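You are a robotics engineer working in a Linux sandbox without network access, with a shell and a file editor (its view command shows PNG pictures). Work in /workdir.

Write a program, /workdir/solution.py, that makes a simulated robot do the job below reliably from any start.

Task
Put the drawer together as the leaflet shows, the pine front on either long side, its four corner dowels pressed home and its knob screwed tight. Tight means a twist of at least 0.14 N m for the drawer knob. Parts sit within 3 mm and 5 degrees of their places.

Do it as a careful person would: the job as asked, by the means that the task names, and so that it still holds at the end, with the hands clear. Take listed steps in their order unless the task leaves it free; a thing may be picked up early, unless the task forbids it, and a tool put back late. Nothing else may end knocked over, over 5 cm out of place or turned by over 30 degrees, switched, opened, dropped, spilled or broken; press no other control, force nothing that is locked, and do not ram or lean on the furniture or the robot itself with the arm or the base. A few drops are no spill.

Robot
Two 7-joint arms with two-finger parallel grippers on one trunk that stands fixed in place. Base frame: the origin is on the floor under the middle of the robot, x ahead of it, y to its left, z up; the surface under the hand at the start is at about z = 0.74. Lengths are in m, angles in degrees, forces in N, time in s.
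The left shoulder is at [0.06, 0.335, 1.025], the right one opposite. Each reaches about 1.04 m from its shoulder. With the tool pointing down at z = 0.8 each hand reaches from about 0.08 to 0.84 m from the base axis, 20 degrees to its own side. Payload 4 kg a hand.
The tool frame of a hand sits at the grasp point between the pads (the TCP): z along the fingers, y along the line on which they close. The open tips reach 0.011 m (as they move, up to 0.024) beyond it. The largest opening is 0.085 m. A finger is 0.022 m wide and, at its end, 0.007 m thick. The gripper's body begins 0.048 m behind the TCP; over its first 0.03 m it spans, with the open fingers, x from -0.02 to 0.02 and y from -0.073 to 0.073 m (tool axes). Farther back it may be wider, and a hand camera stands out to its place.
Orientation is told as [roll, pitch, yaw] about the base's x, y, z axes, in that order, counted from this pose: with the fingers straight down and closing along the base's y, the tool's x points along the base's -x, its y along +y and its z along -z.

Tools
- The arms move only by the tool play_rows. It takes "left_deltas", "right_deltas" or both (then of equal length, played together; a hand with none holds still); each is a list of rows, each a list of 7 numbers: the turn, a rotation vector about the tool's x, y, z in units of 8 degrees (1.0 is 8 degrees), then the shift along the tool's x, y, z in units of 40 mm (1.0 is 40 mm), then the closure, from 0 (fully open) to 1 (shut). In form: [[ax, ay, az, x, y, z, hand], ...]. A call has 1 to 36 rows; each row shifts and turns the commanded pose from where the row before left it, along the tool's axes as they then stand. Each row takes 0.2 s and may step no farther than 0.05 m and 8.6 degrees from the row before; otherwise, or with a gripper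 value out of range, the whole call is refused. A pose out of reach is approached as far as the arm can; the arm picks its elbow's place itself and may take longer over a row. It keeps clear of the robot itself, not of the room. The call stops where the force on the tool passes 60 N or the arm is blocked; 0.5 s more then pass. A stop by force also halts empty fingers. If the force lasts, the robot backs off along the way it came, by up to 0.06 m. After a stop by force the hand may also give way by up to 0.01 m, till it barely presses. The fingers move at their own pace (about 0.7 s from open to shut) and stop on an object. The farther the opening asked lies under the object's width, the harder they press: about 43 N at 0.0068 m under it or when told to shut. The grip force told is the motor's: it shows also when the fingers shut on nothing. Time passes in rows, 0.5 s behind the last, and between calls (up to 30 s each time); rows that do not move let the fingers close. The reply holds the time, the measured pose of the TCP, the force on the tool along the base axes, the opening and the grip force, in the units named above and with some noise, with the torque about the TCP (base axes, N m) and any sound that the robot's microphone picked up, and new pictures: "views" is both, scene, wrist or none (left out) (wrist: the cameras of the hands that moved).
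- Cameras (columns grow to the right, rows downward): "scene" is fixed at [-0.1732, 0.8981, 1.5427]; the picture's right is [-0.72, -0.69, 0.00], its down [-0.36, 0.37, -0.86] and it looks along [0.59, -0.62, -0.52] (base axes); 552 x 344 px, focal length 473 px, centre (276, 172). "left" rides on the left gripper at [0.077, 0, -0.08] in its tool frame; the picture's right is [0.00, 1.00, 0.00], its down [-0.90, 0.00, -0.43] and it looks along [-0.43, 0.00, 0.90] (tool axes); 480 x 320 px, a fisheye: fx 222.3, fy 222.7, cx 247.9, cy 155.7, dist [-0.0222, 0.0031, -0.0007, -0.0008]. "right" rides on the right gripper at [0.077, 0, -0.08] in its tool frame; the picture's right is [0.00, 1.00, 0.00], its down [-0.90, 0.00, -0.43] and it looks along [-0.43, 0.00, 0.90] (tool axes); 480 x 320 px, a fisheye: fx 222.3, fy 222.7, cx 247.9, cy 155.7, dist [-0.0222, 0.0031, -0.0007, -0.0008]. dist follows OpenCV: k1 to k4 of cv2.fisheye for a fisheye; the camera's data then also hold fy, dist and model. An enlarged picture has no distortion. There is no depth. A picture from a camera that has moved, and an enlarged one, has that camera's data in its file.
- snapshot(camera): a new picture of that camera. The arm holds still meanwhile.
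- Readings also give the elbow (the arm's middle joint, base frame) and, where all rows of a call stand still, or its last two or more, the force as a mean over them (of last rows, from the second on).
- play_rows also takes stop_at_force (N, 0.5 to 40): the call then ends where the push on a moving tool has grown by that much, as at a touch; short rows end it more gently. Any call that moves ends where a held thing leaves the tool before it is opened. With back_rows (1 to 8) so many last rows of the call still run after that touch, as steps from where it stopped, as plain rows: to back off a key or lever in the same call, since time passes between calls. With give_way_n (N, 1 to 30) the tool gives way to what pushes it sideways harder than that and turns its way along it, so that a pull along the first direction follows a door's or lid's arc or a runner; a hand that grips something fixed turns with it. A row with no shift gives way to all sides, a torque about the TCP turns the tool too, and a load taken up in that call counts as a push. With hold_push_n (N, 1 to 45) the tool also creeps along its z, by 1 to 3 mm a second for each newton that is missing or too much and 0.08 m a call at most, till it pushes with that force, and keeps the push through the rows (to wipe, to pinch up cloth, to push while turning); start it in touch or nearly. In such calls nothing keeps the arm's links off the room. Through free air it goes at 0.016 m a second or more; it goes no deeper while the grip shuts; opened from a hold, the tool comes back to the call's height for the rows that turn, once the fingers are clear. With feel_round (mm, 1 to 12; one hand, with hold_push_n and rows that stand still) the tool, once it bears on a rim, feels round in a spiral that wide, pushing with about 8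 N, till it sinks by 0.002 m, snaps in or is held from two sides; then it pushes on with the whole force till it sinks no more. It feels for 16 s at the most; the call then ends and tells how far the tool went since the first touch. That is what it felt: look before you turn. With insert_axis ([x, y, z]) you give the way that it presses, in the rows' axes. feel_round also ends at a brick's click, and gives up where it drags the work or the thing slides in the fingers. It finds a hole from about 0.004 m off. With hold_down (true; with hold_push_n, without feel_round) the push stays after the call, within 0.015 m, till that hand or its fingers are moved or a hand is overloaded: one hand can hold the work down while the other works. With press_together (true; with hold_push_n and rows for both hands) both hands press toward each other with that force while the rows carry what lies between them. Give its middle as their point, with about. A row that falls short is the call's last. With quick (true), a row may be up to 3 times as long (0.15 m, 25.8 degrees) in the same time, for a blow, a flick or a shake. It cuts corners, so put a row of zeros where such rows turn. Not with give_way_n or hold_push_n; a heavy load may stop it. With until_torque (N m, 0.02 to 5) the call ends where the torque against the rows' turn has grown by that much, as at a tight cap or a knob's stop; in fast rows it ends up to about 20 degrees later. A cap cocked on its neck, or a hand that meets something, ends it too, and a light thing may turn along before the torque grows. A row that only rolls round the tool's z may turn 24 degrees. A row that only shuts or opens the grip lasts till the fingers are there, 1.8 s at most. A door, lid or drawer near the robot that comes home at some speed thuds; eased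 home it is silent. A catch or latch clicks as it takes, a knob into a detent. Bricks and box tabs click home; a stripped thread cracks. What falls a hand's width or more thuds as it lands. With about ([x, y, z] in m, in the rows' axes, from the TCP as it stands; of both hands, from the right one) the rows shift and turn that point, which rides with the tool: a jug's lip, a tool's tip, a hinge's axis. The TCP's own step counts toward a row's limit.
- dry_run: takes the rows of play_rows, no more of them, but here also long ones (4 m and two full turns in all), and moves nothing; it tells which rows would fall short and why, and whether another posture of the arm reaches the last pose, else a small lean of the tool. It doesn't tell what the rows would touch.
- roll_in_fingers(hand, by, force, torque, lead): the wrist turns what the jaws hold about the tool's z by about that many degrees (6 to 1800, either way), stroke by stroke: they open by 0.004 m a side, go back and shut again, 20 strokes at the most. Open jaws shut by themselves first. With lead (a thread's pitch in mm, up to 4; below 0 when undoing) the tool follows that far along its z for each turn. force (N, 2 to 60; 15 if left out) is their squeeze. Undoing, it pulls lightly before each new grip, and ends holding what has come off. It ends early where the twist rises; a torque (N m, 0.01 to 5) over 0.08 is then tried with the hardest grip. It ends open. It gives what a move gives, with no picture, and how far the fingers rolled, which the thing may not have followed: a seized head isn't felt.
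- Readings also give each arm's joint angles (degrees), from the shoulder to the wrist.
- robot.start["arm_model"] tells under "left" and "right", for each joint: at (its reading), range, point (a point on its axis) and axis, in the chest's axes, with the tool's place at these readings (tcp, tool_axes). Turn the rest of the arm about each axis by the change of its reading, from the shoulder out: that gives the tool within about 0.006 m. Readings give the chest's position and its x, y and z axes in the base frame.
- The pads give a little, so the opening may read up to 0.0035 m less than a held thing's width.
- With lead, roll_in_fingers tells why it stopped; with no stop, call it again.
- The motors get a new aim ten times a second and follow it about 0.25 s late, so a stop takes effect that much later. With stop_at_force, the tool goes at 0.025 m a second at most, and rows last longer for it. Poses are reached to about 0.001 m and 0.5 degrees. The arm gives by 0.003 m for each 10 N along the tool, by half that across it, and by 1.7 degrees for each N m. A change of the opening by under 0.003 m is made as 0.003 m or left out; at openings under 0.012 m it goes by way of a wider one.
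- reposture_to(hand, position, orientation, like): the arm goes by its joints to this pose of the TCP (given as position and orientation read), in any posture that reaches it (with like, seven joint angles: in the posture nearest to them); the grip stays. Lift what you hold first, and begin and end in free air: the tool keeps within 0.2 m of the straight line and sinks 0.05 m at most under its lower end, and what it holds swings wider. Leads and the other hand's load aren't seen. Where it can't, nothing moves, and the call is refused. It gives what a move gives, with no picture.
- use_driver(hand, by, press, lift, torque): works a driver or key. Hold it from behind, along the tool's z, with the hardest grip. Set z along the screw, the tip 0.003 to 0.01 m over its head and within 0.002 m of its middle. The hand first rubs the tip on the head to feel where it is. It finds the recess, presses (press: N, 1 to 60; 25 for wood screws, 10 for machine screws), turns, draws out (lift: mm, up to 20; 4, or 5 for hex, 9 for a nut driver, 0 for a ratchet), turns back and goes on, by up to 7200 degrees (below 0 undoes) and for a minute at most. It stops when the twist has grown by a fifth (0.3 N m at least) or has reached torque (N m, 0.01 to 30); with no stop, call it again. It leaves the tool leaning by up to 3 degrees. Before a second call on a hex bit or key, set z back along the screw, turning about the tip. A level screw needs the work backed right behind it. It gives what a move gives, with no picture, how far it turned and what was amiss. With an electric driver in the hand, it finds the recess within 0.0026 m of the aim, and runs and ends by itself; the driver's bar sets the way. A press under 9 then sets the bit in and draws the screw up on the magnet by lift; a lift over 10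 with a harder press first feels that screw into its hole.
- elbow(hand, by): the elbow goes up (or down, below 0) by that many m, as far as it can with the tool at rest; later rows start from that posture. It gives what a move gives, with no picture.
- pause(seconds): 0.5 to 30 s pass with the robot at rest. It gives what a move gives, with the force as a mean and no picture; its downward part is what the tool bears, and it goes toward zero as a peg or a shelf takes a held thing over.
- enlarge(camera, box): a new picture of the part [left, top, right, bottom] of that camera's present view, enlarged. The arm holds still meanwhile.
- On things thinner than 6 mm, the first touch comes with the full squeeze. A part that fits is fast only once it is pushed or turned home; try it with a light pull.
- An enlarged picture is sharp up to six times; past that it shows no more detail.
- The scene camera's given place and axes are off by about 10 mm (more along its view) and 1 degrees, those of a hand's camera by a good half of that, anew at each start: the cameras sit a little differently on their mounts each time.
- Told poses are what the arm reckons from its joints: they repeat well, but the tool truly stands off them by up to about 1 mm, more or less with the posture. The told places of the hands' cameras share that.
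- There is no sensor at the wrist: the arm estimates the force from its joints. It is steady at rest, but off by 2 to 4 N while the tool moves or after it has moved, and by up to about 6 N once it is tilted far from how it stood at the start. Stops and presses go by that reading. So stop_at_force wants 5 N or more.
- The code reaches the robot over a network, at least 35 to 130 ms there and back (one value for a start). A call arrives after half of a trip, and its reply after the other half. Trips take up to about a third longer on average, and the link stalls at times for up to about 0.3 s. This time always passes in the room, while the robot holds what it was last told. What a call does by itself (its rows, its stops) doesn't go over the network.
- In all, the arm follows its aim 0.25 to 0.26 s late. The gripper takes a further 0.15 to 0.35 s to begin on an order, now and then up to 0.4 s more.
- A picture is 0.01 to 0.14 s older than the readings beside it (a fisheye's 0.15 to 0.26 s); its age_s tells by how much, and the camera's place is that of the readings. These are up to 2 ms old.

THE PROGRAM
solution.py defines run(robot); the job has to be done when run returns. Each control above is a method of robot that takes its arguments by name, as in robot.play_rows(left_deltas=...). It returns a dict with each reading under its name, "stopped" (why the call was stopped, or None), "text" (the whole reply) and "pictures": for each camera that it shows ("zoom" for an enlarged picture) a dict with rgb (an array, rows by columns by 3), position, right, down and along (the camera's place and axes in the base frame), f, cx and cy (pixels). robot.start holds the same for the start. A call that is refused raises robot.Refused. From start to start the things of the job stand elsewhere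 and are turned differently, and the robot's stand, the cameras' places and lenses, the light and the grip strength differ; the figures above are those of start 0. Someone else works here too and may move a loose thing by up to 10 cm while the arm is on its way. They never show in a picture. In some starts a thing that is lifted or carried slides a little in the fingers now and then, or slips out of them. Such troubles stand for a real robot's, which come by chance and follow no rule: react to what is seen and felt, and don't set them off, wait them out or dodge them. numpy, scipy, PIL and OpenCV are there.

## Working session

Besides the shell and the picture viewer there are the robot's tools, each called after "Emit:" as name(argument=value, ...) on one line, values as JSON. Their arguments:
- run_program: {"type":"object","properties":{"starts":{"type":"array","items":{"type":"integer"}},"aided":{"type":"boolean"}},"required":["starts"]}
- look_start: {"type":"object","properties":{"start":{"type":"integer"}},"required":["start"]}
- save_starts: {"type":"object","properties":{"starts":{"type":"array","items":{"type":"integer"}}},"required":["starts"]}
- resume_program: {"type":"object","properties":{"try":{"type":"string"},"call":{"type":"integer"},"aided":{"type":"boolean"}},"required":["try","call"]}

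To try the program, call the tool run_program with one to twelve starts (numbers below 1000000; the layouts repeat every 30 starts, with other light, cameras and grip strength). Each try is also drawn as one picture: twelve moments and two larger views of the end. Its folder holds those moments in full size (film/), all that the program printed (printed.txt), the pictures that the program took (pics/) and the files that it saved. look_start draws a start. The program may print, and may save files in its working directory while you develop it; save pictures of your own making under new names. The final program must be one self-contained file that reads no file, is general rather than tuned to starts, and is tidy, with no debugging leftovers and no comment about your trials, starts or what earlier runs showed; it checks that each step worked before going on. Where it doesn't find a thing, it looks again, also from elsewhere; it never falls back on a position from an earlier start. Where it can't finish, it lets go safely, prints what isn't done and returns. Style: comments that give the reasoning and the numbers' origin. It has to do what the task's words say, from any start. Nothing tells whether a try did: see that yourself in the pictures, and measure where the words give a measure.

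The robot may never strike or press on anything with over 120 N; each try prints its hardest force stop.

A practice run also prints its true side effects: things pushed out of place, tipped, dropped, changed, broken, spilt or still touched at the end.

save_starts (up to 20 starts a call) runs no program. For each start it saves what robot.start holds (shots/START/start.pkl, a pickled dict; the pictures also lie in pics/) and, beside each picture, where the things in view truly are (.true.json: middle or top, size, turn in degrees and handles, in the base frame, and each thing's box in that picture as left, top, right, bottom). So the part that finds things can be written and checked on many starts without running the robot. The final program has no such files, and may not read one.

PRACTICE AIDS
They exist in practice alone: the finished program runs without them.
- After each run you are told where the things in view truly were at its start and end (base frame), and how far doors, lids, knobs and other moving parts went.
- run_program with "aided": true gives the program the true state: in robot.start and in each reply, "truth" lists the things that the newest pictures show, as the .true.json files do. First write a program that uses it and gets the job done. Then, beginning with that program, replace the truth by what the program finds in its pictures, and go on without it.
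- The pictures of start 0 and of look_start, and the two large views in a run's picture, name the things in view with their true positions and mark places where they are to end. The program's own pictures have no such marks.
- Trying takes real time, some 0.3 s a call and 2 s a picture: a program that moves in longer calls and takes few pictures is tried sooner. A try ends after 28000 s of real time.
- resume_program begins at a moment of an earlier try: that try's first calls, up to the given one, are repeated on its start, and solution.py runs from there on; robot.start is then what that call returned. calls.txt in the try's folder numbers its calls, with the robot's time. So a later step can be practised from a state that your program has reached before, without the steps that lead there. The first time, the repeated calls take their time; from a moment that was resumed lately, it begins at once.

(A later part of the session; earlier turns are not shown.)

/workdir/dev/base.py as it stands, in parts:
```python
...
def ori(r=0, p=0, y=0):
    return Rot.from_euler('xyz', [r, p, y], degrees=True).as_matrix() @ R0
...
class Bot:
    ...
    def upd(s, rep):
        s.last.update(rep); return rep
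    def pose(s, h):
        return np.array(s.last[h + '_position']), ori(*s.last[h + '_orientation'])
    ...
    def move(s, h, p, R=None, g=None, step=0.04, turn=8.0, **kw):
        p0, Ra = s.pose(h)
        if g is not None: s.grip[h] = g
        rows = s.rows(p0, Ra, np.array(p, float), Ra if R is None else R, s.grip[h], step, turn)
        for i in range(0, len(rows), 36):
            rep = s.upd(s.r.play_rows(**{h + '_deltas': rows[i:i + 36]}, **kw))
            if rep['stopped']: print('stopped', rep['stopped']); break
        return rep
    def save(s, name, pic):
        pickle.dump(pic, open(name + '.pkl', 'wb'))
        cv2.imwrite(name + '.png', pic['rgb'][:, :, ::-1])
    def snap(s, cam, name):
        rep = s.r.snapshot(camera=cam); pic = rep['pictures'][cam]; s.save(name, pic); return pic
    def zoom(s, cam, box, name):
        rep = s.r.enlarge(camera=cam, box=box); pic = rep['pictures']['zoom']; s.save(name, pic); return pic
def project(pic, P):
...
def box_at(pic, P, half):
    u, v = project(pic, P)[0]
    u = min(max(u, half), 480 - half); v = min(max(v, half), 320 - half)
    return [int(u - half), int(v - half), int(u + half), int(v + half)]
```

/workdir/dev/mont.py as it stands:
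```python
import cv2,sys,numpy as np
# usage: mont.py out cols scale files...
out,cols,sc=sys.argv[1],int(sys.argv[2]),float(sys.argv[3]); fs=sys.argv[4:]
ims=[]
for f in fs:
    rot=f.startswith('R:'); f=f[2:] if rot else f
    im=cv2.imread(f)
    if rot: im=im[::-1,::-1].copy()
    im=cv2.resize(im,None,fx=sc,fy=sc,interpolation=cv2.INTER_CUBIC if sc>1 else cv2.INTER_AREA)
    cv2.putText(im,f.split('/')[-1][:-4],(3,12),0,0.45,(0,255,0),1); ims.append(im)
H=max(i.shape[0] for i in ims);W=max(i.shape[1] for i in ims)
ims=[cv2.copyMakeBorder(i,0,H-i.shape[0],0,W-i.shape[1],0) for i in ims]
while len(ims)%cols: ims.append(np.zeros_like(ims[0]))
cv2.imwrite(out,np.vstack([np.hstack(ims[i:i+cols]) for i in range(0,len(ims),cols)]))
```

View /workdir/pics/m.png

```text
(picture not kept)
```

View /workdir/pics/m2.png

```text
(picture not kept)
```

```bash
cd /workdir; d=runs/005_start1; python3 dev/mont.py pics/m.png 3 1 $d/bot_{0,1,2,3,4}.png $d/bot.png; python3 dev/mont.py pics/m2.png 3 1 $d/sid_{0,1,2}.png $d/bac_{0,1,2}.png $d/bac3_{0,1,2}.png; grep -n -i "stopped" $d/printed.txt | cut -c1-300
```

```text
(no output)
```

View /workdir/pics/m.png

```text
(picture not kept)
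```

View /workdir/pics/m2.png

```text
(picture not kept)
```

```bash
cd /workdir; cat > dev/t1.py <<'E'
exec(open('dev/base.py').read())
np.set_printoptions(precision=4,suppress=True,linewidth=200)
for s in range(0,30,2):
    st=pickle.load(open(f'shots/{s}/start.pkl','rb'))
    for h in ('left','right'):
        p=np.array(st[h+'_position']);R=ori(*st[h+'_orientation']);c=st['pictures'][h]
        Rc=np.c_[c['right'],c['down'],c['along']]
        print(s,h[0],R.T@(c['position']-p),Rot.from_matrix(R.T@Rc).as_euler('zyx',degrees=True).round(2),c['f'],c['fy'],c['cx'],c['cy'],c['dist'],c['rgb'].shape)
E
python3 dev/t1.py; grep -E "^(sid|bac2|sid2) 0" runs/005_start1/printed.txt | cut -c1-200; sed -n 1,47p runs/005_start1/calls.txt | grep play
```

```text
0 l [ 0.0755 -0.0003 -0.0799] [ 90.08 -25.4   -0.07] 222.3 222.7 247.9 155.7 [-0.0222  0.0031 -0.0007 -0.0008] (320, 480, 3)
0 r [ 0.0781 -0.     -0.0795] [ 90.03 -25.47  -0.  ] 222.3 222.7 247.9 155.7 [-0.0222  0.0031 -0.0007 -0.0008] (320, 480, 3)
2 l [ 0.0758 -0.0003 -0.0794] [ 90.04 -25.44   0.03] 222.3 222.7 247.9 155.7 [-0.0222  0.0031 -0.0007 -0.0008] (320, 480, 3)
2 r [ 0.0777  0.0002 -0.0797] [ 90.01 -25.39  -0.06] 222.3 222.7 247.9 155.7 [-0.0222  0.0031 -0.0007 -0.0008] (320, 480, 3)
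4 l [ 0.078  -0.0001 -0.0795] [ 89.98 -25.54   0.01] 222.3 222.7 247.9 155.7 [-0.0222  0.0031 -0.0007 -0.0008] (320, 480, 3)
4 r [ 0.076   0.0002 -0.0794] [ 89.97 -25.5   -0.03] 222.3 222.7 247.9 155.7 [-0.0222  0.0031 -0.0007 -0.0008] (320, 480, 3)
6 l [ 0.0769  0.0006 -0.0796] [ 89.99 -25.48   0.1 ] 222.3 222.7 247.9 155.7 [-0.0222  0.0031 -0.0007 -0.0008] (320, 480, 3)
6 r [ 0.0772 -0.001  -0.0795] [ 89.96 -25.47   0.1 ] 222.3 222.7 247.9 155.7 [-0.0222  0.0031 -0.0007 -0.0008] (320, 480, 3)
8 l [ 0.0761 -0.0005 -0.0796] [ 89.92 -25.52  -0.09] 222.3 222.7 247.9 155.7 [-0.0222  0.0031 -0.0007 -0.0008] (320, 480, 3)
8 r [ 0.0774  0.0004 -0.0796] [ 89.93 -25.54  -0.  ] 222.3 222.7 247.9 155.7 [-0.0222  0.0031 -0.0007 -0.0008] (320, 480, 3)
10 l [ 0.077   0.0009 -0.0796] [ 90.04 -25.41   0.05] 222.3 222.7 247.9 155.7 [-0.0222  0.0031 -0.0007 -0.0008] (320, 480, 3)
10 r [ 0.0763 -0.0005 -0.0796] [ 90.03 -25.49   0.02] 222.3 222.7 247.9 155.7 [-0.0222  0.0031 -0.0007 -0.0008] (320, 480, 3)
12 l [ 0.078   0.0004 -0.0796] [ 89.98 -25.56   0.06] 222.3 222.7 247.9 155.7 [-0.0222  0.0031 -0.0007 -0.0008] (320, 480, 3)
12 r [ 0.0764 -0.0002 -0.0794] [ 89.99 -25.61   0.09] 222.3 222.7 247.9 155.7 [-0.0222  0.0031 -0.0007 -0.0008] (320, 480, 3)
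14 l [ 0.0778  0.0004 -0.08  ] [ 89.99 -25.54   0.06] 222.3 222.7 247.9 155.7 [-0.0222  0.0031 -0.0007 -0.0008] (320, 480, 3)
14 r [ 0.0764 -0.0003 -0.0794] [ 90.06 -25.54   0.08] 222.3 222.7 247.9 155.7 [-0.0222  0.0031 -0.0007 -0.0008] (320, 480, 3)
16 l [ 0.0786  0.0008 -0.0792] [ 90.08 -25.58   0.08] 222.3 222.7 247.9 155.7 [-0.0222  0.0031 -0.0007 -0.0008] (320, 480, 3)
16 r [ 0.0766 -0.0009 -0.0793] [ 90.06 -25.58   0.03] 222.3 222.7 247.9 155.7 [-0.0222  0.0031 -0.0007 -0.0008] (320, 480, 3)
18 l [ 0.0775 -0.0014 -0.0798] [ 89.95 -25.52   0.03] 222.3 222.7 247.9 155.7 [-0.0222  0.0031 -0.0007 -0.0008] (320, 480, 3)
18 r [ 0.078   0.0009 -0.0786] [ 90.01 -25.49  -0.01] 222.3 222.7 247.9 155.7 [-0.0222  0.0031 -0.0007 -0.0008] (320, 480, 3)
20 l [ 0.0762  0.0013 -0.0799] [ 90.02 -25.55  -0.01] 222.3 222.7 247.9 155.7 [-0.0222  0.0031 -0.0007 -0.0008] (320, 480, 3)
20 r [ 0.0776 -0.001  -0.0794] [ 90.03 -25.57  -0.04] 222.3 222.7 247.9 155.7 [-0.0222  0.0031 -0.0007 -0.0008] (320, 480, 3)
22 l [ 0.0757  0.0007 -0.0792] [ 90.07 -25.48   0.13] 222.3 222.7 247.9 155.7 [-0.0222  0.0031 -0.0007 -0.0008] (320, 480, 3)
22 r [ 0.0777 -0.0005 -0.0795] [ 90.01 -25.53   0.06] 222.3 222.7 247.9 155.7 [-0.0222  0.0031 -0.0007 -0.0008] (320, 480, 3)
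24 l [ 0.0759  0.0004 -0.0796] [ 89.95 -25.47   0.02] 222.3 222.7 247.9 155.7 [-0.0222  0.0031 -0.0007 -0.0008] (320, 480, 3)
24 r [ 0.0777 -0.0006 -0.0792] [ 89.99 -25.54   0.05] 222.3 222.7 247.9 155.7 [-0.0222  0.0031 -0.0007 -0.0008] (320, 480, 3)
26 l [ 0.0772  0.0011 -0.0796] [ 90.05 -25.54   0.08] 222.3 222.7 247.9 155.7 [-0.0222  0.0031 -0.0007 -0.0008] (320, 480, 3)
26 r [ 0.0766 -0.0009 -0.0796] [ 90.02 -25.54   0.02] 222.3 222.7 247.9 155.7 [-0.0222  0.0031 -0.0007 -0.0008] (320, 480, 3)
28 l [ 0.078   0.0011 -0.0794] [ 89.92 -25.51   0.01] 222.3 222.7 247.9 155.7 [-0.0222  0.0031 -0.0007 -0.0008] (320, 480, 3)
28 r [ 0.0765 -0.0009 -0.0793] [ 89.94 -25.49  -0.  ] 222.3 222.7 247.9 155.7 [-0.0222  0.0031 -0.0007 -0.0008] (320, 480, 3)
sid 0 [300, 35, 480, 215] {'position': array([0.5156, 0.1281, 1.0151]), 'right': array([0.0017, 1.    , 0.0079]), 'down': array([ 0.9023, -0.005 ,  0.4311]), 'along': array([ 0.4311,  0.0064, -0.9023]
bac2 0 [149, 50, 389, 290] {'position': array([ 0.5888, -0.29  ,  1.0207]), 'right': array([-0.6783,  0.7347, -0.0048]), 'down': array([0.6634, 0.6153, 0.4259]), 'along': array([ 0.3159,  0.2857, -0.9
sid2 0 [0, 35, 160, 195] {'position': array([0.7389, 0.0564, 1.0094]), 'right': array([ 0.4006, -0.9162, -0.003 ]), 'down': array([-0.8292, -0.364 ,  0.424 ]), 'along': array([-0.3896, -0.1675, -0.905
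1 1.4 s play_rows
2 4.0 s play_rows
14 7.6 s play_rows
21 9.9 s play_rows
27 13.4 s play_rows
32 16.7 s play_rows
37 21.4 s play_rows
42 24.6 s play_rows
```

```bash
cd /workdir && python3 - <<'E'
s=open('dev/base.py').read()
s=s.replace("rep = s.r.snapshot(camera=cam); pic = rep['pictures'][cam]; s.save(name, pic); return pic","rep = s.upd(s.r.snapshot(camera=cam)); pic = rep['pictures'][cam]; pic['rd'] = {k: v for k, v in s.last.items() if k != 'pictures'}; pic['cam'] = cam; s.save(name, pic); return pic")
s=s.replace("rep = s.r.enlarge(camera=cam, box=box); pic = rep['pictures']['zoom']; s.save(name, pic); return pic","rep = s.upd(s.r.enlarge(camera=cam, box=box)); pic = rep['pictures']['zoom']; pic['rd'] = {k: v for k, v in s.last.items() if k != 'pictures'}; pic['cam'] = cam; pic['box'] = box; s.save(name, pic); return pic")
open('dev/base.py','w').write(s)
E
cat > dev/e1.py <<'E'
def run(robot):
    np.set_printoptions(precision=4,suppress=True,linewidth=200)
    b = Bot(robot)
    def views(h, tag, pos, R, pts):
        b.move(h, pos, R)
        e0=b.pose(h)[0]-pos
        b.upd(robot.pause(seconds=1.0))
        p = b.snap(h, tag)
        pp,RR=b.pose(h)
        print(tag,(e0*1000).round(1),((pp-pos)*1000).round(1),np.degrees(Rot.from_matrix(RR@R.T).as_rotvec()).round(2),'mount',RR.T@(p['position']-pp),b.last[h+'_joint angles'][6])
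        for i,(P,half) in enumerate(pts):
            z=b.zoom(h, box_at(p,P,half), f'{tag}_{i}')
    C=[0.615,0.06,0.764]
    b.move('left', [0.4, 0.45, 1.1])
    views('right','r0',[0.58,0.06,0.93],ori(),[(C,105)])
    for i in range(3):
        r=b.upd(robot.play_rows(right_deltas=[[0,0,0,0,0,0,0]])); print(r['right_position'],r['right_orientation'])
    views('right','r1',[0.62,0.06,0.88],ori(),[(C,130)])
    views('right','r2',[0.61,0.06,0.93],ori(0,0,-90),[(C,110)])
    views('right','r3',[0.61,0.05,0.93],ori(0,0,-179),[(C,110)])
    views('right','r4',[0.61,0.06,0.93],ori(0,0,-260),[(C,110)])
    views('right','rb0',[0.67,-0.17,0.90],ori(0,0,-260),[([0.67,-0.18,0.79],130)])
    views('right','rb1',[0.67,-0.17,0.90],ori(0,0,-179),[([0.67,-0.18,0.79],130)])
    views('right','rb2',[0.67,-0.12,0.90],ori(0,0,-90),[([0.67,-0.14,0.79],130)])
    views('right','rb3',[0.67,-0.15,0.90],ori(0,0,0),[([0.67,-0.15,0.79],130)])
    b.move('right', [0.45, -0.35, 1.05])
    views('left','l0',[0.58,0.06,0.93],ori(),[(C,105)])
    views('left','l1',[0.62,0.06,0.88],ori(),[(C,130)])
    views('left','lt',[0.70,0.04,0.90],ori(0,-10,0),[([0.757,0.038,0.765],120)])
    views('left','l2',[0.61,0.06,0.93],ori(0,0,90),[(C,110)])
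    views('left','l3',[0.61,0.06,0.93],ori(0,0,179),[(C,110)])
    views('left','ls0',[0.72,0.33,0.90],ori(0,0,179),[([0.75,0.35,0.79],90),([0.74,0.253,0.79],60)])
    views('left','ls1',[0.72,0.30,0.90],ori(0,0,90),[([0.75,0.35,0.79],90),([0.74,0.253,0.79],60)])
    views('left','ls2',[0.585,0.25,0.88],ori(0,0,90),[([0.585,0.28,0.79],100),([0.589,0.229,0.767],40)])
    views('left','ls3',[0.585,0.32,0.90],ori(0,0,0),[([0.585,0.32,0.79],100),([0.589,0.229,0.767],40)])
    views('left','ls4',[0.72,0.33,0.90],ori(0,0,0),[([0.75,0.35,0.79],90),([0.74,0.253,0.79],60)])
    views('left','ls5',[0.585,0.40,0.90],ori(0,0,0),[([0.585,0.36,0.79],100)])
    views('left','ls6',[0.585,0.48,0.86],ori(0,0,-30),[([0.585,0.375,0.78],100)])
E
cat dev/base.py dev/e1.py > solution.py
```

```text
(no output)
```

Emit:
run_program(starts=[1])

```text
start 1: the program ran to its end; ended at 91 s after 94 calls; force stops 0; side effects: none; picture: runs/006_start1/film.png
truly, at the start (base frame, m): drawer side middle [0.75, 0.375, 0.782], turned -90.0 degrees; drawer side middle [0.75, 0.327, 0.782], turned 90.0 degrees; drawer back middle [0.67, -0.18, 0.782], turned 0.0 degrees; pine drawer front middle [0.67, -0.25, 0.779], turned 0.0 degrees; long divider middle [0.67, -0.1, 0.78], turned 0.0 degrees; long divider middle [0.67, -0.138, 0.78], turned 0.0 degrees; short divider middle [0.585, 0.375, 0.78], turned -90.0 degrees; short divider middle [0.585, 0.337, 0.78], turned -90.0 degrees; short divider middle [0.585, 0.299, 0.78], turned -90.0 degrees; short divider middle [0.585, 0.261, 0.78], turned -90.0 degrees; pencil trough middle [0.757, 0.038, 0.764], turned 88.0 degrees; drawer knob middle [0.589, 0.229, 0.767], turned 77.0 degrees; drawer bottom middle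 [0.615, 0.06, 0.764], turned -90.0 degrees; drawer board middle [0.67, 0.06, 0.756], turned -90.0 degrees
truly, at the end (base frame, m): drawer side middle [0.75, 0.375, 0.782], turned -90.0 degrees; drawer side middle [0.75, 0.327, 0.782], turned 90.0 degrees; drawer back middle [0.67, -0.18, 0.782], turned 0.0 degrees; pine drawer front middle [0.67, -0.25, 0.779], turned 0.0 degrees; long divider middle [0.67, -0.1, 0.78], turned 0.0 degrees; long divider middle [0.67, -0.138, 0.78], turned 0.0 degrees; short divider middle [0.585, 0.375, 0.78], turned -90.0 degrees; short divider middle [0.585, 0.337, 0.78], turned -90.0 degrees; short divider middle [0.585, 0.299, 0.78], turned -90.0 degrees; short divider middle [0.585, 0.261, 0.78], turned -90.0 degrees; pencil trough middle [0.757, 0.038, 0.764], turned 88.0 degrees; drawer knob middle [0.589, 0.229, 0.767], turned 77.0 degrees; walnut dowel middle [0.715, 0.272, 0.78], turned -90.0 degrees; walnut dowel middle [0.765, 0.272, 0.78], turned -90.0 degrees; walnut dowel middle [0.715, 0.234, 0.78], turned -90.0 degrees; walnut dowel middle [0.765, 0.234, 0.78], turned -90.0 degrees
r0 [-0.5 -0.2 -0.2] [-0.5 -0.4 -0.2] [ 0.   0.  -0.1] mount [ 0.0764 -0.0008 -0.0793] 142.4
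[0.5795, 0.0596, 0.9297] [0.0, 0.0, -0.1]
[0.5795, 0.0596, 0.9297] [0.0, 0.0, -0.1]
[0.5795, 0.0596, 0.9297] [0.0, 0.0, -0.1]
r1 [0.4 0.2 0.5] [-0.1  0.4  0.4] [ 0.   0.  -0.1] mount [ 0.0763 -0.0008 -0.0794] 144.4
r2 [0.6 0.4 0.1] [0.5 0.6 0. ] [ 0.  -0.1  0.3] mount [ 0.0759  0.0005 -0.0795] 57.8
r3 [-0.6 -0.6  0. ] [-0.6 -0.7 -0.2] [-0.21  0.3   0.  ] mount [ 0.0776  0.0009 -0.0795] -26.2
r4 [ 0.3  0.  -0.9] [ 0.3  0.2 -0.6] [ 0.33 -0.15 -0.1 ] mount [ 0.078  -0.0002 -0.0794] -105.0
rb0 [-0.1  0.4  0.1] [0.  0.  0.6] [-0.23  0.16 -0.  ] mount [ 0.0779 -0.0005 -0.0794] -79.0
rb1 [ 1.1  0.2 -0.7] [ 0.7  0.3 -0.4] [0.1 0.  0.1] mount [ 0.0774  0.0011 -0.0795] -4.3
rb2 [ 0.2 -0.2 -0.1] [ 0.2 -0.2 -0.1] [ 0.1 -0.3 -0.2] mount [ 0.0758  0.0005 -0.0794] 71.4
rb3 [-0.1 -0.3 -0.4] [-0.5 -0.2 -0.4] [-0.4  0.1  0.2] mount [ 0.0766 -0.0009 -0.0795] 156.6
l0 [0.3 1.7 0.8] [0.3 1.5 0.6] [0.  0.  0.1] mount [ 0.0779  0.0011 -0.08  ] -175.3
l1 [-1.5 -1.8 -0.3] [-1.5 -1.8 -0.3] [0.  0.  0.1] mount [ 0.0775  0.0012 -0.0798] -175.8
lt [-28.7   4.1  -7.4] [-28.7   4.2  -7.2] [ 0.22  3.1  -0.77] mount [ 0.0779  0.0012 -0.08  ] -175.0
l2 [ 61.3 -15.8 -37.2] [ 61.3 -15.8 -37.2] [  5.55  -5.31 -90.67] mount [ 0.0779  0.0012 -0.08  ] -175.0
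l3 [ 61.3 -15.8 -37.2] [ 61.3 -15.8 -37.2] [  10.82    0.14 -179.46] mount [ 0.0779  0.0012 -0.08  ] -175.0
ls0 [ -48.7 -285.8   -7.2] [ -48.7 -285.8   -7.2] [  10.82    0.14 -179.46] mount [ 0.0779  0.0011 -0.08  ] -175.0
ls1 [ -49.6 -255.4   -6.9] [ -49.6 -255.3   -6.9] [  5.57  -5.28 -90.17] mount [ 0.0778  0.001  -0.0797] -175.4
ls2 [  85.5 -203.    11.7] [  85.4 -203.1   11.8] [  5.58  -5.25 -89.67] mount [ 0.078   0.0012 -0.0798] -175.4
ls3 [ 0.3  1.2 -0.6] [ 1.  -0.1  0. ] [-0.1 -0.1 -0.1] mount [ 0.0777  0.0013 -0.0796] -132.4
ls4 [-0.8  0.  -1. ] [-0.5  0.1 -0.5] [-0.1  0.  -0.1] mount [ 0.0778  0.0013 -0.0796] -154.3
ls5 [ 0.2 -0.5  0.8] [ 0.5 -0.6  0.8] [-0.1  0.1  0. ] mount [ 0.0775  0.0014 -0.0796] -124.7
ls6 [-0.1  1.3 -0.7] [ 0.1  0.4 -0.3] [ 0.22 -0.01 -0.1 ] mount [ 0.0781  0.0005 -0.0797] -88.2
```

```bash
cd /workdir && cat > dev/e1.py <<'E'
def run(robot):
    np.set_printoptions(precision=4,suppress=True,linewidth=200)
    b = Bot(robot)
    def views(h, tag, pos, R, pts):
        b.move(h, pos, R)
        b.upd(robot.pause(seconds=1.0))
        p = b.snap(h, tag)
        pp,RR=b.pose(h)
        print(tag,((pp-pos)*1000).round(1),np.degrees(Rot.from_matrix(RR@R.T).as_rotvec()).round(2),b.last[h+'_joint angles'])
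        for i,(P,half) in enumerate(pts):
            z=b.zoom(h, box_at(p,P,half), f'{tag}_{i}')
    C=[0.615,0.06,0.764]
    b.move('right', [0.45, -0.35, 1.05])
    views('left','l2',[0.61,0.06,0.93],ori(0,0,-90),[(C,110)])
    views('left','l3',[0.61,0.06,0.93],ori(0,0,-179),[(C,110)])
    p0,Ra=b.pose('left')
    def t(rows):
        r=b.upd(robot.play_rows(left_deltas=[[v for v in x]+[0] for x in rows])); p,R=b.pose('left')
        print(np.sum(rows,0)*[8,8,8,40,40,40],'->',(Ra.T@(p-p0)*1000).round(1),np.degrees(Rot.from_matrix(Ra.T@R).as_rotvec()).round(2),r['left_wrist_force'])
    for i in range(5): t([[0,0,0,0.2/40,0,0]])
    for i in range(5): t([[0,0,0,-0.2/40,0,0]])
    for i in range(3): t([[0,0,0,0,0.3/40,0]])
    for i in range(3): t([[0,0,0,0,-0.3/40,0]])
    for i in range(3): t([[0,0.2/8,0,0,0,0]])
    for i in range(3): t([[0,-0.2/8,0,0,0,0]])
    for i in range(2):
        t([[0,0,0,0,0,5/40]]*8); t([[0,0,0,0,0,-5/40]]*8)
    for i in range(2):
        t([[0,0,0,0,1,0]]*3); t([[0,0,0,0,-1,0]]*3)
    t([[0]*6]*5)
    views('left','l4',[0.61,0.06,0.93],ori(0,0,-265),[(C,110)])
    views('left','l5',[0.61,0.06,0.88],ori(0,-15,0)@Rot.from_euler('z',180,degrees=True).as_matrix(),[(C,130)])
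    views('left','ls0',[0.72,0.33,0.90],ori(0,0,-179),[([0.75,0.35,0.79],90),([0.74,0.253,0.79],60)])
    views('left','ls1',[0.72,0.30,0.90],ori(0,0,-265),[([0.75,0.35,0.79],90),([0.74,0.253,0.79],60)])
    views('left','ls2',[0.585,0.25,0.88],ori(0,0,-265),[([0.585,0.28,0.79],100),([0.589,0.229,0.767],40)])
    views('left','ls3',[0.585,0.30,0.88],ori(0,0,-180),[([0.585,0.30,0.79],100),([0.589,0.229,0.767],40)])
    views('left','ls7',[0.585,0.42,0.86],ori(0,0,-90),[([0.585,0.375,0.78],100)])
    views('left','ls8',[0.73,0.42,0.86],ori(0,0,-90),[([0.75,0.375,0.78],100)])
    views('left','lt',[0.68,0.10,0.88],ori(0,0,-90),[([0.757,0.038,0.765],110)])
E
cat dev/base.py dev/e1.py > solution.py
```

```text
(no output)
```

Emit:
run_program(starts=[1])

```text
start 1: the program ran to its end; ended at 89 s after 80 calls; force stops 0; side effects: none; picture: runs/007_start1/film.png
truly, at the start (base frame, m): drawer side middle [0.75, 0.375, 0.782], turned -90.0 degrees; drawer side middle [0.75, 0.327, 0.782], turned 90.0 degrees; drawer back middle [0.67, -0.18, 0.782], turned 0.0 degrees; pine drawer front middle [0.67, -0.25, 0.779], turned 0.0 degrees; long divider middle [0.67, -0.1, 0.78], turned 0.0 degrees; long divider middle [0.67, -0.138, 0.78], turned 0.0 degrees; short divider middle [0.585, 0.375, 0.78], turned -90.0 degrees; short divider middle [0.585, 0.337, 0.78], turned -90.0 degrees; short divider middle [0.585, 0.299, 0.78], turned -90.0 degrees; short divider middle [0.585, 0.261, 0.78], turned -90.0 degrees; pencil trough middle [0.757, 0.038, 0.764], turned 88.0 degrees; drawer knob middle [0.589, 0.229, 0.767], turned 77.0 degrees; drawer bottom middle [0.615, 0.06, 0.764], turned -90.0 degrees; drawer board middle [0.67, 0.06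, 0.756], turned -90.0 degrees
truly, at the end (base frame, m): drawer side middle [0.75, 0.375, 0.782], turned -90.0 degrees; drawer side middle [0.75, 0.327, 0.782], turned 90.0 degrees; drawer back middle [0.67, -0.18, 0.782], turned 0.0 degrees; pine drawer front middle [0.67, -0.25, 0.779], turned 0.0 degrees; long divider middle [0.67, -0.1, 0.78], turned 0.0 degrees; long divider middle [0.67, -0.138, 0.78], turned 0.0 degrees; short divider middle [0.585, 0.375, 0.78], turned -90.0 degrees; short divider middle [0.585, 0.337, 0.78], turned -90.0 degrees; short divider middle [0.585, 0.299, 0.78], turned -90.0 degrees; short divider middle [0.585, 0.261, 0.78], turned -90.0 degrees; pencil trough middle [0.757, 0.038, 0.764], turned 88.0 degrees; drawer knob middle [0.589, 0.229, 0.767], turned 77.0 degrees; walnut dowel middle [0.715, 0.272, 0.78], turned -90.0 degrees; walnut dowel middle [0.765, 0.272, 0.78], turned -90.0 degrees; walnut dowel middle [0.715, 0.234, 0.78], turned -90.0 degrees; walnut dowel middle [0.765, 0.234, 0.78], turned -90.0 degrees
   0.   0.  -0.2  0.   0. ] -> [0. 0. 0.] [0. 0. 0.] [0.6, 1.2, 1.9]
[ 0.   0.   0.  -0.2  0.   0. ] -> [0. 0. 0.] [0. 0. 0.] [0.7, 1.2, 2.0]
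[0.  0.  0.  0.  0.3 0. ] -> [-0.5  1.  -0.1] [0. 0. 0.] [1.0, 1.5, 2.1]
[0.  0.  0.  0.  0.3 0. ] -> [-0.5  1.  -0.1] [0. 0. 0.] [1.0, 1.6, 2.1]
[0.  0.  0.  0.  0.3 0. ] -> [-0.5  1.  -0.1] [0. 0. 0.] [1.0, 1.5, 2.1]
[ 0.   0.   0.   0.  -0.3  0. ] -> [-0.5  1.  -0.1] [0. 0. 0.] [1.0, 1.5, 2.1]
[ 0.   0.   0.   0.  -0.3  0. ] -> [-0.5  1.  -0.1] [0. 0. 0.] [1.0, 1.5, 2.1]
[ 0.   0.   0.   0.  -0.3  0. ] -> [-0.5  1.  -0.1] [0. 0. 0.] [1.1, 1.5, 2.1]
[0.  0.2 0.  0.  0.  0. ] -> [-0.5  1.  -0.1] [0. 0. 0.] [1.1, 1.5, 2.1]
[0.  0.2 0.  0.  0.  0. ] -> [-0.   0.1 -0. ] [0. 0. 0.] [1.7, 1.6, 1.1]
[0.  0.2 0.  0.  0.  0. ] -> [-0.2  0.1 -0.1] [-0.2  0.4 -0. ] [1.6, 2.2, 0.9]
[ 0.  -0.2  0.   0.   0.   0. ] -> [-0.1  0.1 -0. ] [-0.2  0.4 -0. ] [1.6, 2.2, 0.9]
[ 0.  -0.2  0.   0.   0.   0. ] -> [-0.1  0.1 -0. ] [0. 0. 0.] [2.3, 2.8, 1.5]
[ 0.  -0.2  0.   0.   0.   0. ] -> [-0.2  0.2 -0.5] [0. 0. 0.] [2.3, 2.7, 1.5]
[ 0.  0.  0.  0.  0. 40.] -> [-0.8  0.6 40.1] [-0.  -0.1  0. ] [1.7, 1.9, 1.5]
[  0.   0.   0.   0.   0. -40.] -> [-0.9  0.5 -0.9] [0. 0. 0.] [3.9, 1.4, 1.1]
[ 0.  0.  0.  0.  0. 40.] -> [-0.9  0.2 40.3] [ 0.1 -0.1  0. ] [2.4, 1.8, 1.5]
[  0.   0.   0.   0.   0. -40.] -> [-0.8 -0.  -0.7] [0. 0. 0.] [2.4, 0.8, 1.1]
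[  0   0   0   0 120   0] -> [ -0.7 120.4  -0.2] [ 0.3 -0.   0. ] [2.1, 1.3, 1.1]
[   0    0    0    0 -120    0] -> [-0.9  0.8 -0.4] [0. 0. 0.] [1.1, 0.4, 1.1]
[  0   0   0   0 120   0] -> [ -1.5 121.3  -0. ] [ 0.1  0.  -0. ] [1.3, -0.6, 2.2]
[   0    0    0    0 -120    0] -> [-0.2  1.5 -0.5] [-0.1  0.   0. ] [1.8, 0.9, 1.4]
[0 0 0 0 0 0] -> [-0.7 -0.   0.1] [0. 0. 0.] [1.8, 0.7, 1.9]
l4 [0.3 0.3 0.8] [-0.09 -0.11 -0.1 ] [20.6, 47.6, -12.8, 56.3, 9.6, 76.9, 53.7]
l5 [-0.4 -0.4 -0.7] [ 0.   0.4 -0.1] [36.4, 41.0, 11.8, 80.9, -1.1, 45.7, -27.5]
ls0 [-1.1  0.6  0.2] [-0.09 -0.3   0.2 ] [2.0, 55.6, 6.7, 44.1, -5.8, 80.3, 1.5]
ls1 [-0.1  0.   0.5] [ 0.01 -0.1   0.1 ] [-0.6, 56.7, -9.6, 42.4, 8.1, 81.3, 79.0]
ls2 [-0.4  0.1  0.2] [ 0.01 -0.1   0.1 ] [3.2, 39.1, -9.1, 82.7, 6.7, 58.7, 71.2]
ls3 [0.6 0.1 0.5] [-0.1  0.3 -0.3] [10.2, 38.4, 12.1, 83.8, -8.8, 59.1, 4.2]
ls7 [0.2 0.4 0.2] [ 0.3 -0.1 -0.1] [10.5, 43.5, 35.4, 84.9, -27.1, 60.1, -58.9]
ls8 [-0.1  0.   0.1] [ 0.   0.2 -0.1] [2.0, 62.6, 33.2, 40.6, -29.4, 82.4, -70.8]
lt [ 1.4 -0.8 -0.1] [-0.   0.1 -0. ] [31.2, 59.4, 34.1, 44.6, -29.2, 82.2, -97.8]
```

```bash
cd /workdir; cat runs/007_start1/printed.txt | head -20
```

```text
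l2 [0.3 0.1 0.4] [-0.  -0.1 -0.1] [37.0, 47.9, 25.8, 57.2, -19.3, 78.5, -105.0]
l3 [0.6 0.3 0. ] [0.2 0.  0.1] [28.6, 46.9, 5.9, 56.4, -4.2, 76.9, -24.7]
[0.  0.  0.  0.2 0.  0. ] -> [0. 0. 0.] [0. 0. 0.] [0.6, 1.2, 1.8]
[0.  0.  0.  0.2 0.  0. ] -> [0. 0. 0.] [0. 0. 0.] [0.6, 1.2, 1.8]
[0.  0.  0.  0.2 0.  0. ] -> [0. 0. 0.] [0. 0. 0.] [0.6, 1.2, 1.9]
[0.  0.  0.  0.2 0.  0. ] -> [ 0.1  0.  -0. ] [0. 0. 0.] [0.6, 1.2, 1.8]
[0.  0.  0.  0.2 0.  0. ] -> [ 0.1  0.  -0. ] [0. 0. 0.] [0.6, 1.2, 1.9]
[ 0.   0.   0.  -0.2  0.   0. ] -> [ 0.1  0.  -0. ] [0. 0. 0.] [0.6, 1.2, 1.9]
[ 0.   0.   0.  -0.2  0.   0. ] -> [0. 0. 0.] [0. 0. 0.] [0.6, 1.2, 1.9]
[ 0.   0.   0.  -0.2  0.   0. ] -> [0. 0. 0.] [0. 0. 0.] [0.6, 1.2, 1.9]
[ 0.   0.   0.  -0.2  0.   0. ] -> [0. 0. 0.] [0. 0. 0.] [0.6, 1.2, 1.9]
[ 0.   0.   0.  -0.2  0.   0. ] -> [0. 0. 0.] [0. 0. 0.] [0.7, 1.2, 2.0]
[0.  0.  0.  0.  0.3 0. ] -> [-0.5  1.  -0.1] [0. 0. 0.] [1.0, 1.5, 2.1]
[0.  0.  0.  0.  0.3 0. ] -> [-0.5  1.  -0.1] [0. 0. 0.] [1.0, 1.6, 2.1]
[0.  0.  0.  0.  0.3 0. ] -> [-0.5  1.  -0.1] [0. 0. 0.] [1.0, 1.5, 2.1]
[ 0.   0.   0.   0.  -0.3  0. ] -> [-0.5  1.  -0.1] [0. 0. 0.] [1.0, 1.5, 2.1]
[ 0.   0.   0.   0.  -0.3  0. ] -> [-0.5  1.  -0.1] [0. 0. 0.] [1.0, 1.5, 2.1]
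[ 0.   0.   0.   0.  -0.3  0. ] -> [-0.5  1.  -0.1] [0. 0. 0.] [1.1, 1.5, 2.1]
[0.  0.2 0.  0.  0.  0. ] -> [-0.5  1.  -0.1] [0. 0. 0.] [1.1, 1.5, 2.1]
[0.  0.2 0.  0.  0.  0. ] -> [-0.   0.1 -0. ] [0. 0. 0.] [1.7, 1.6, 1.1]
```

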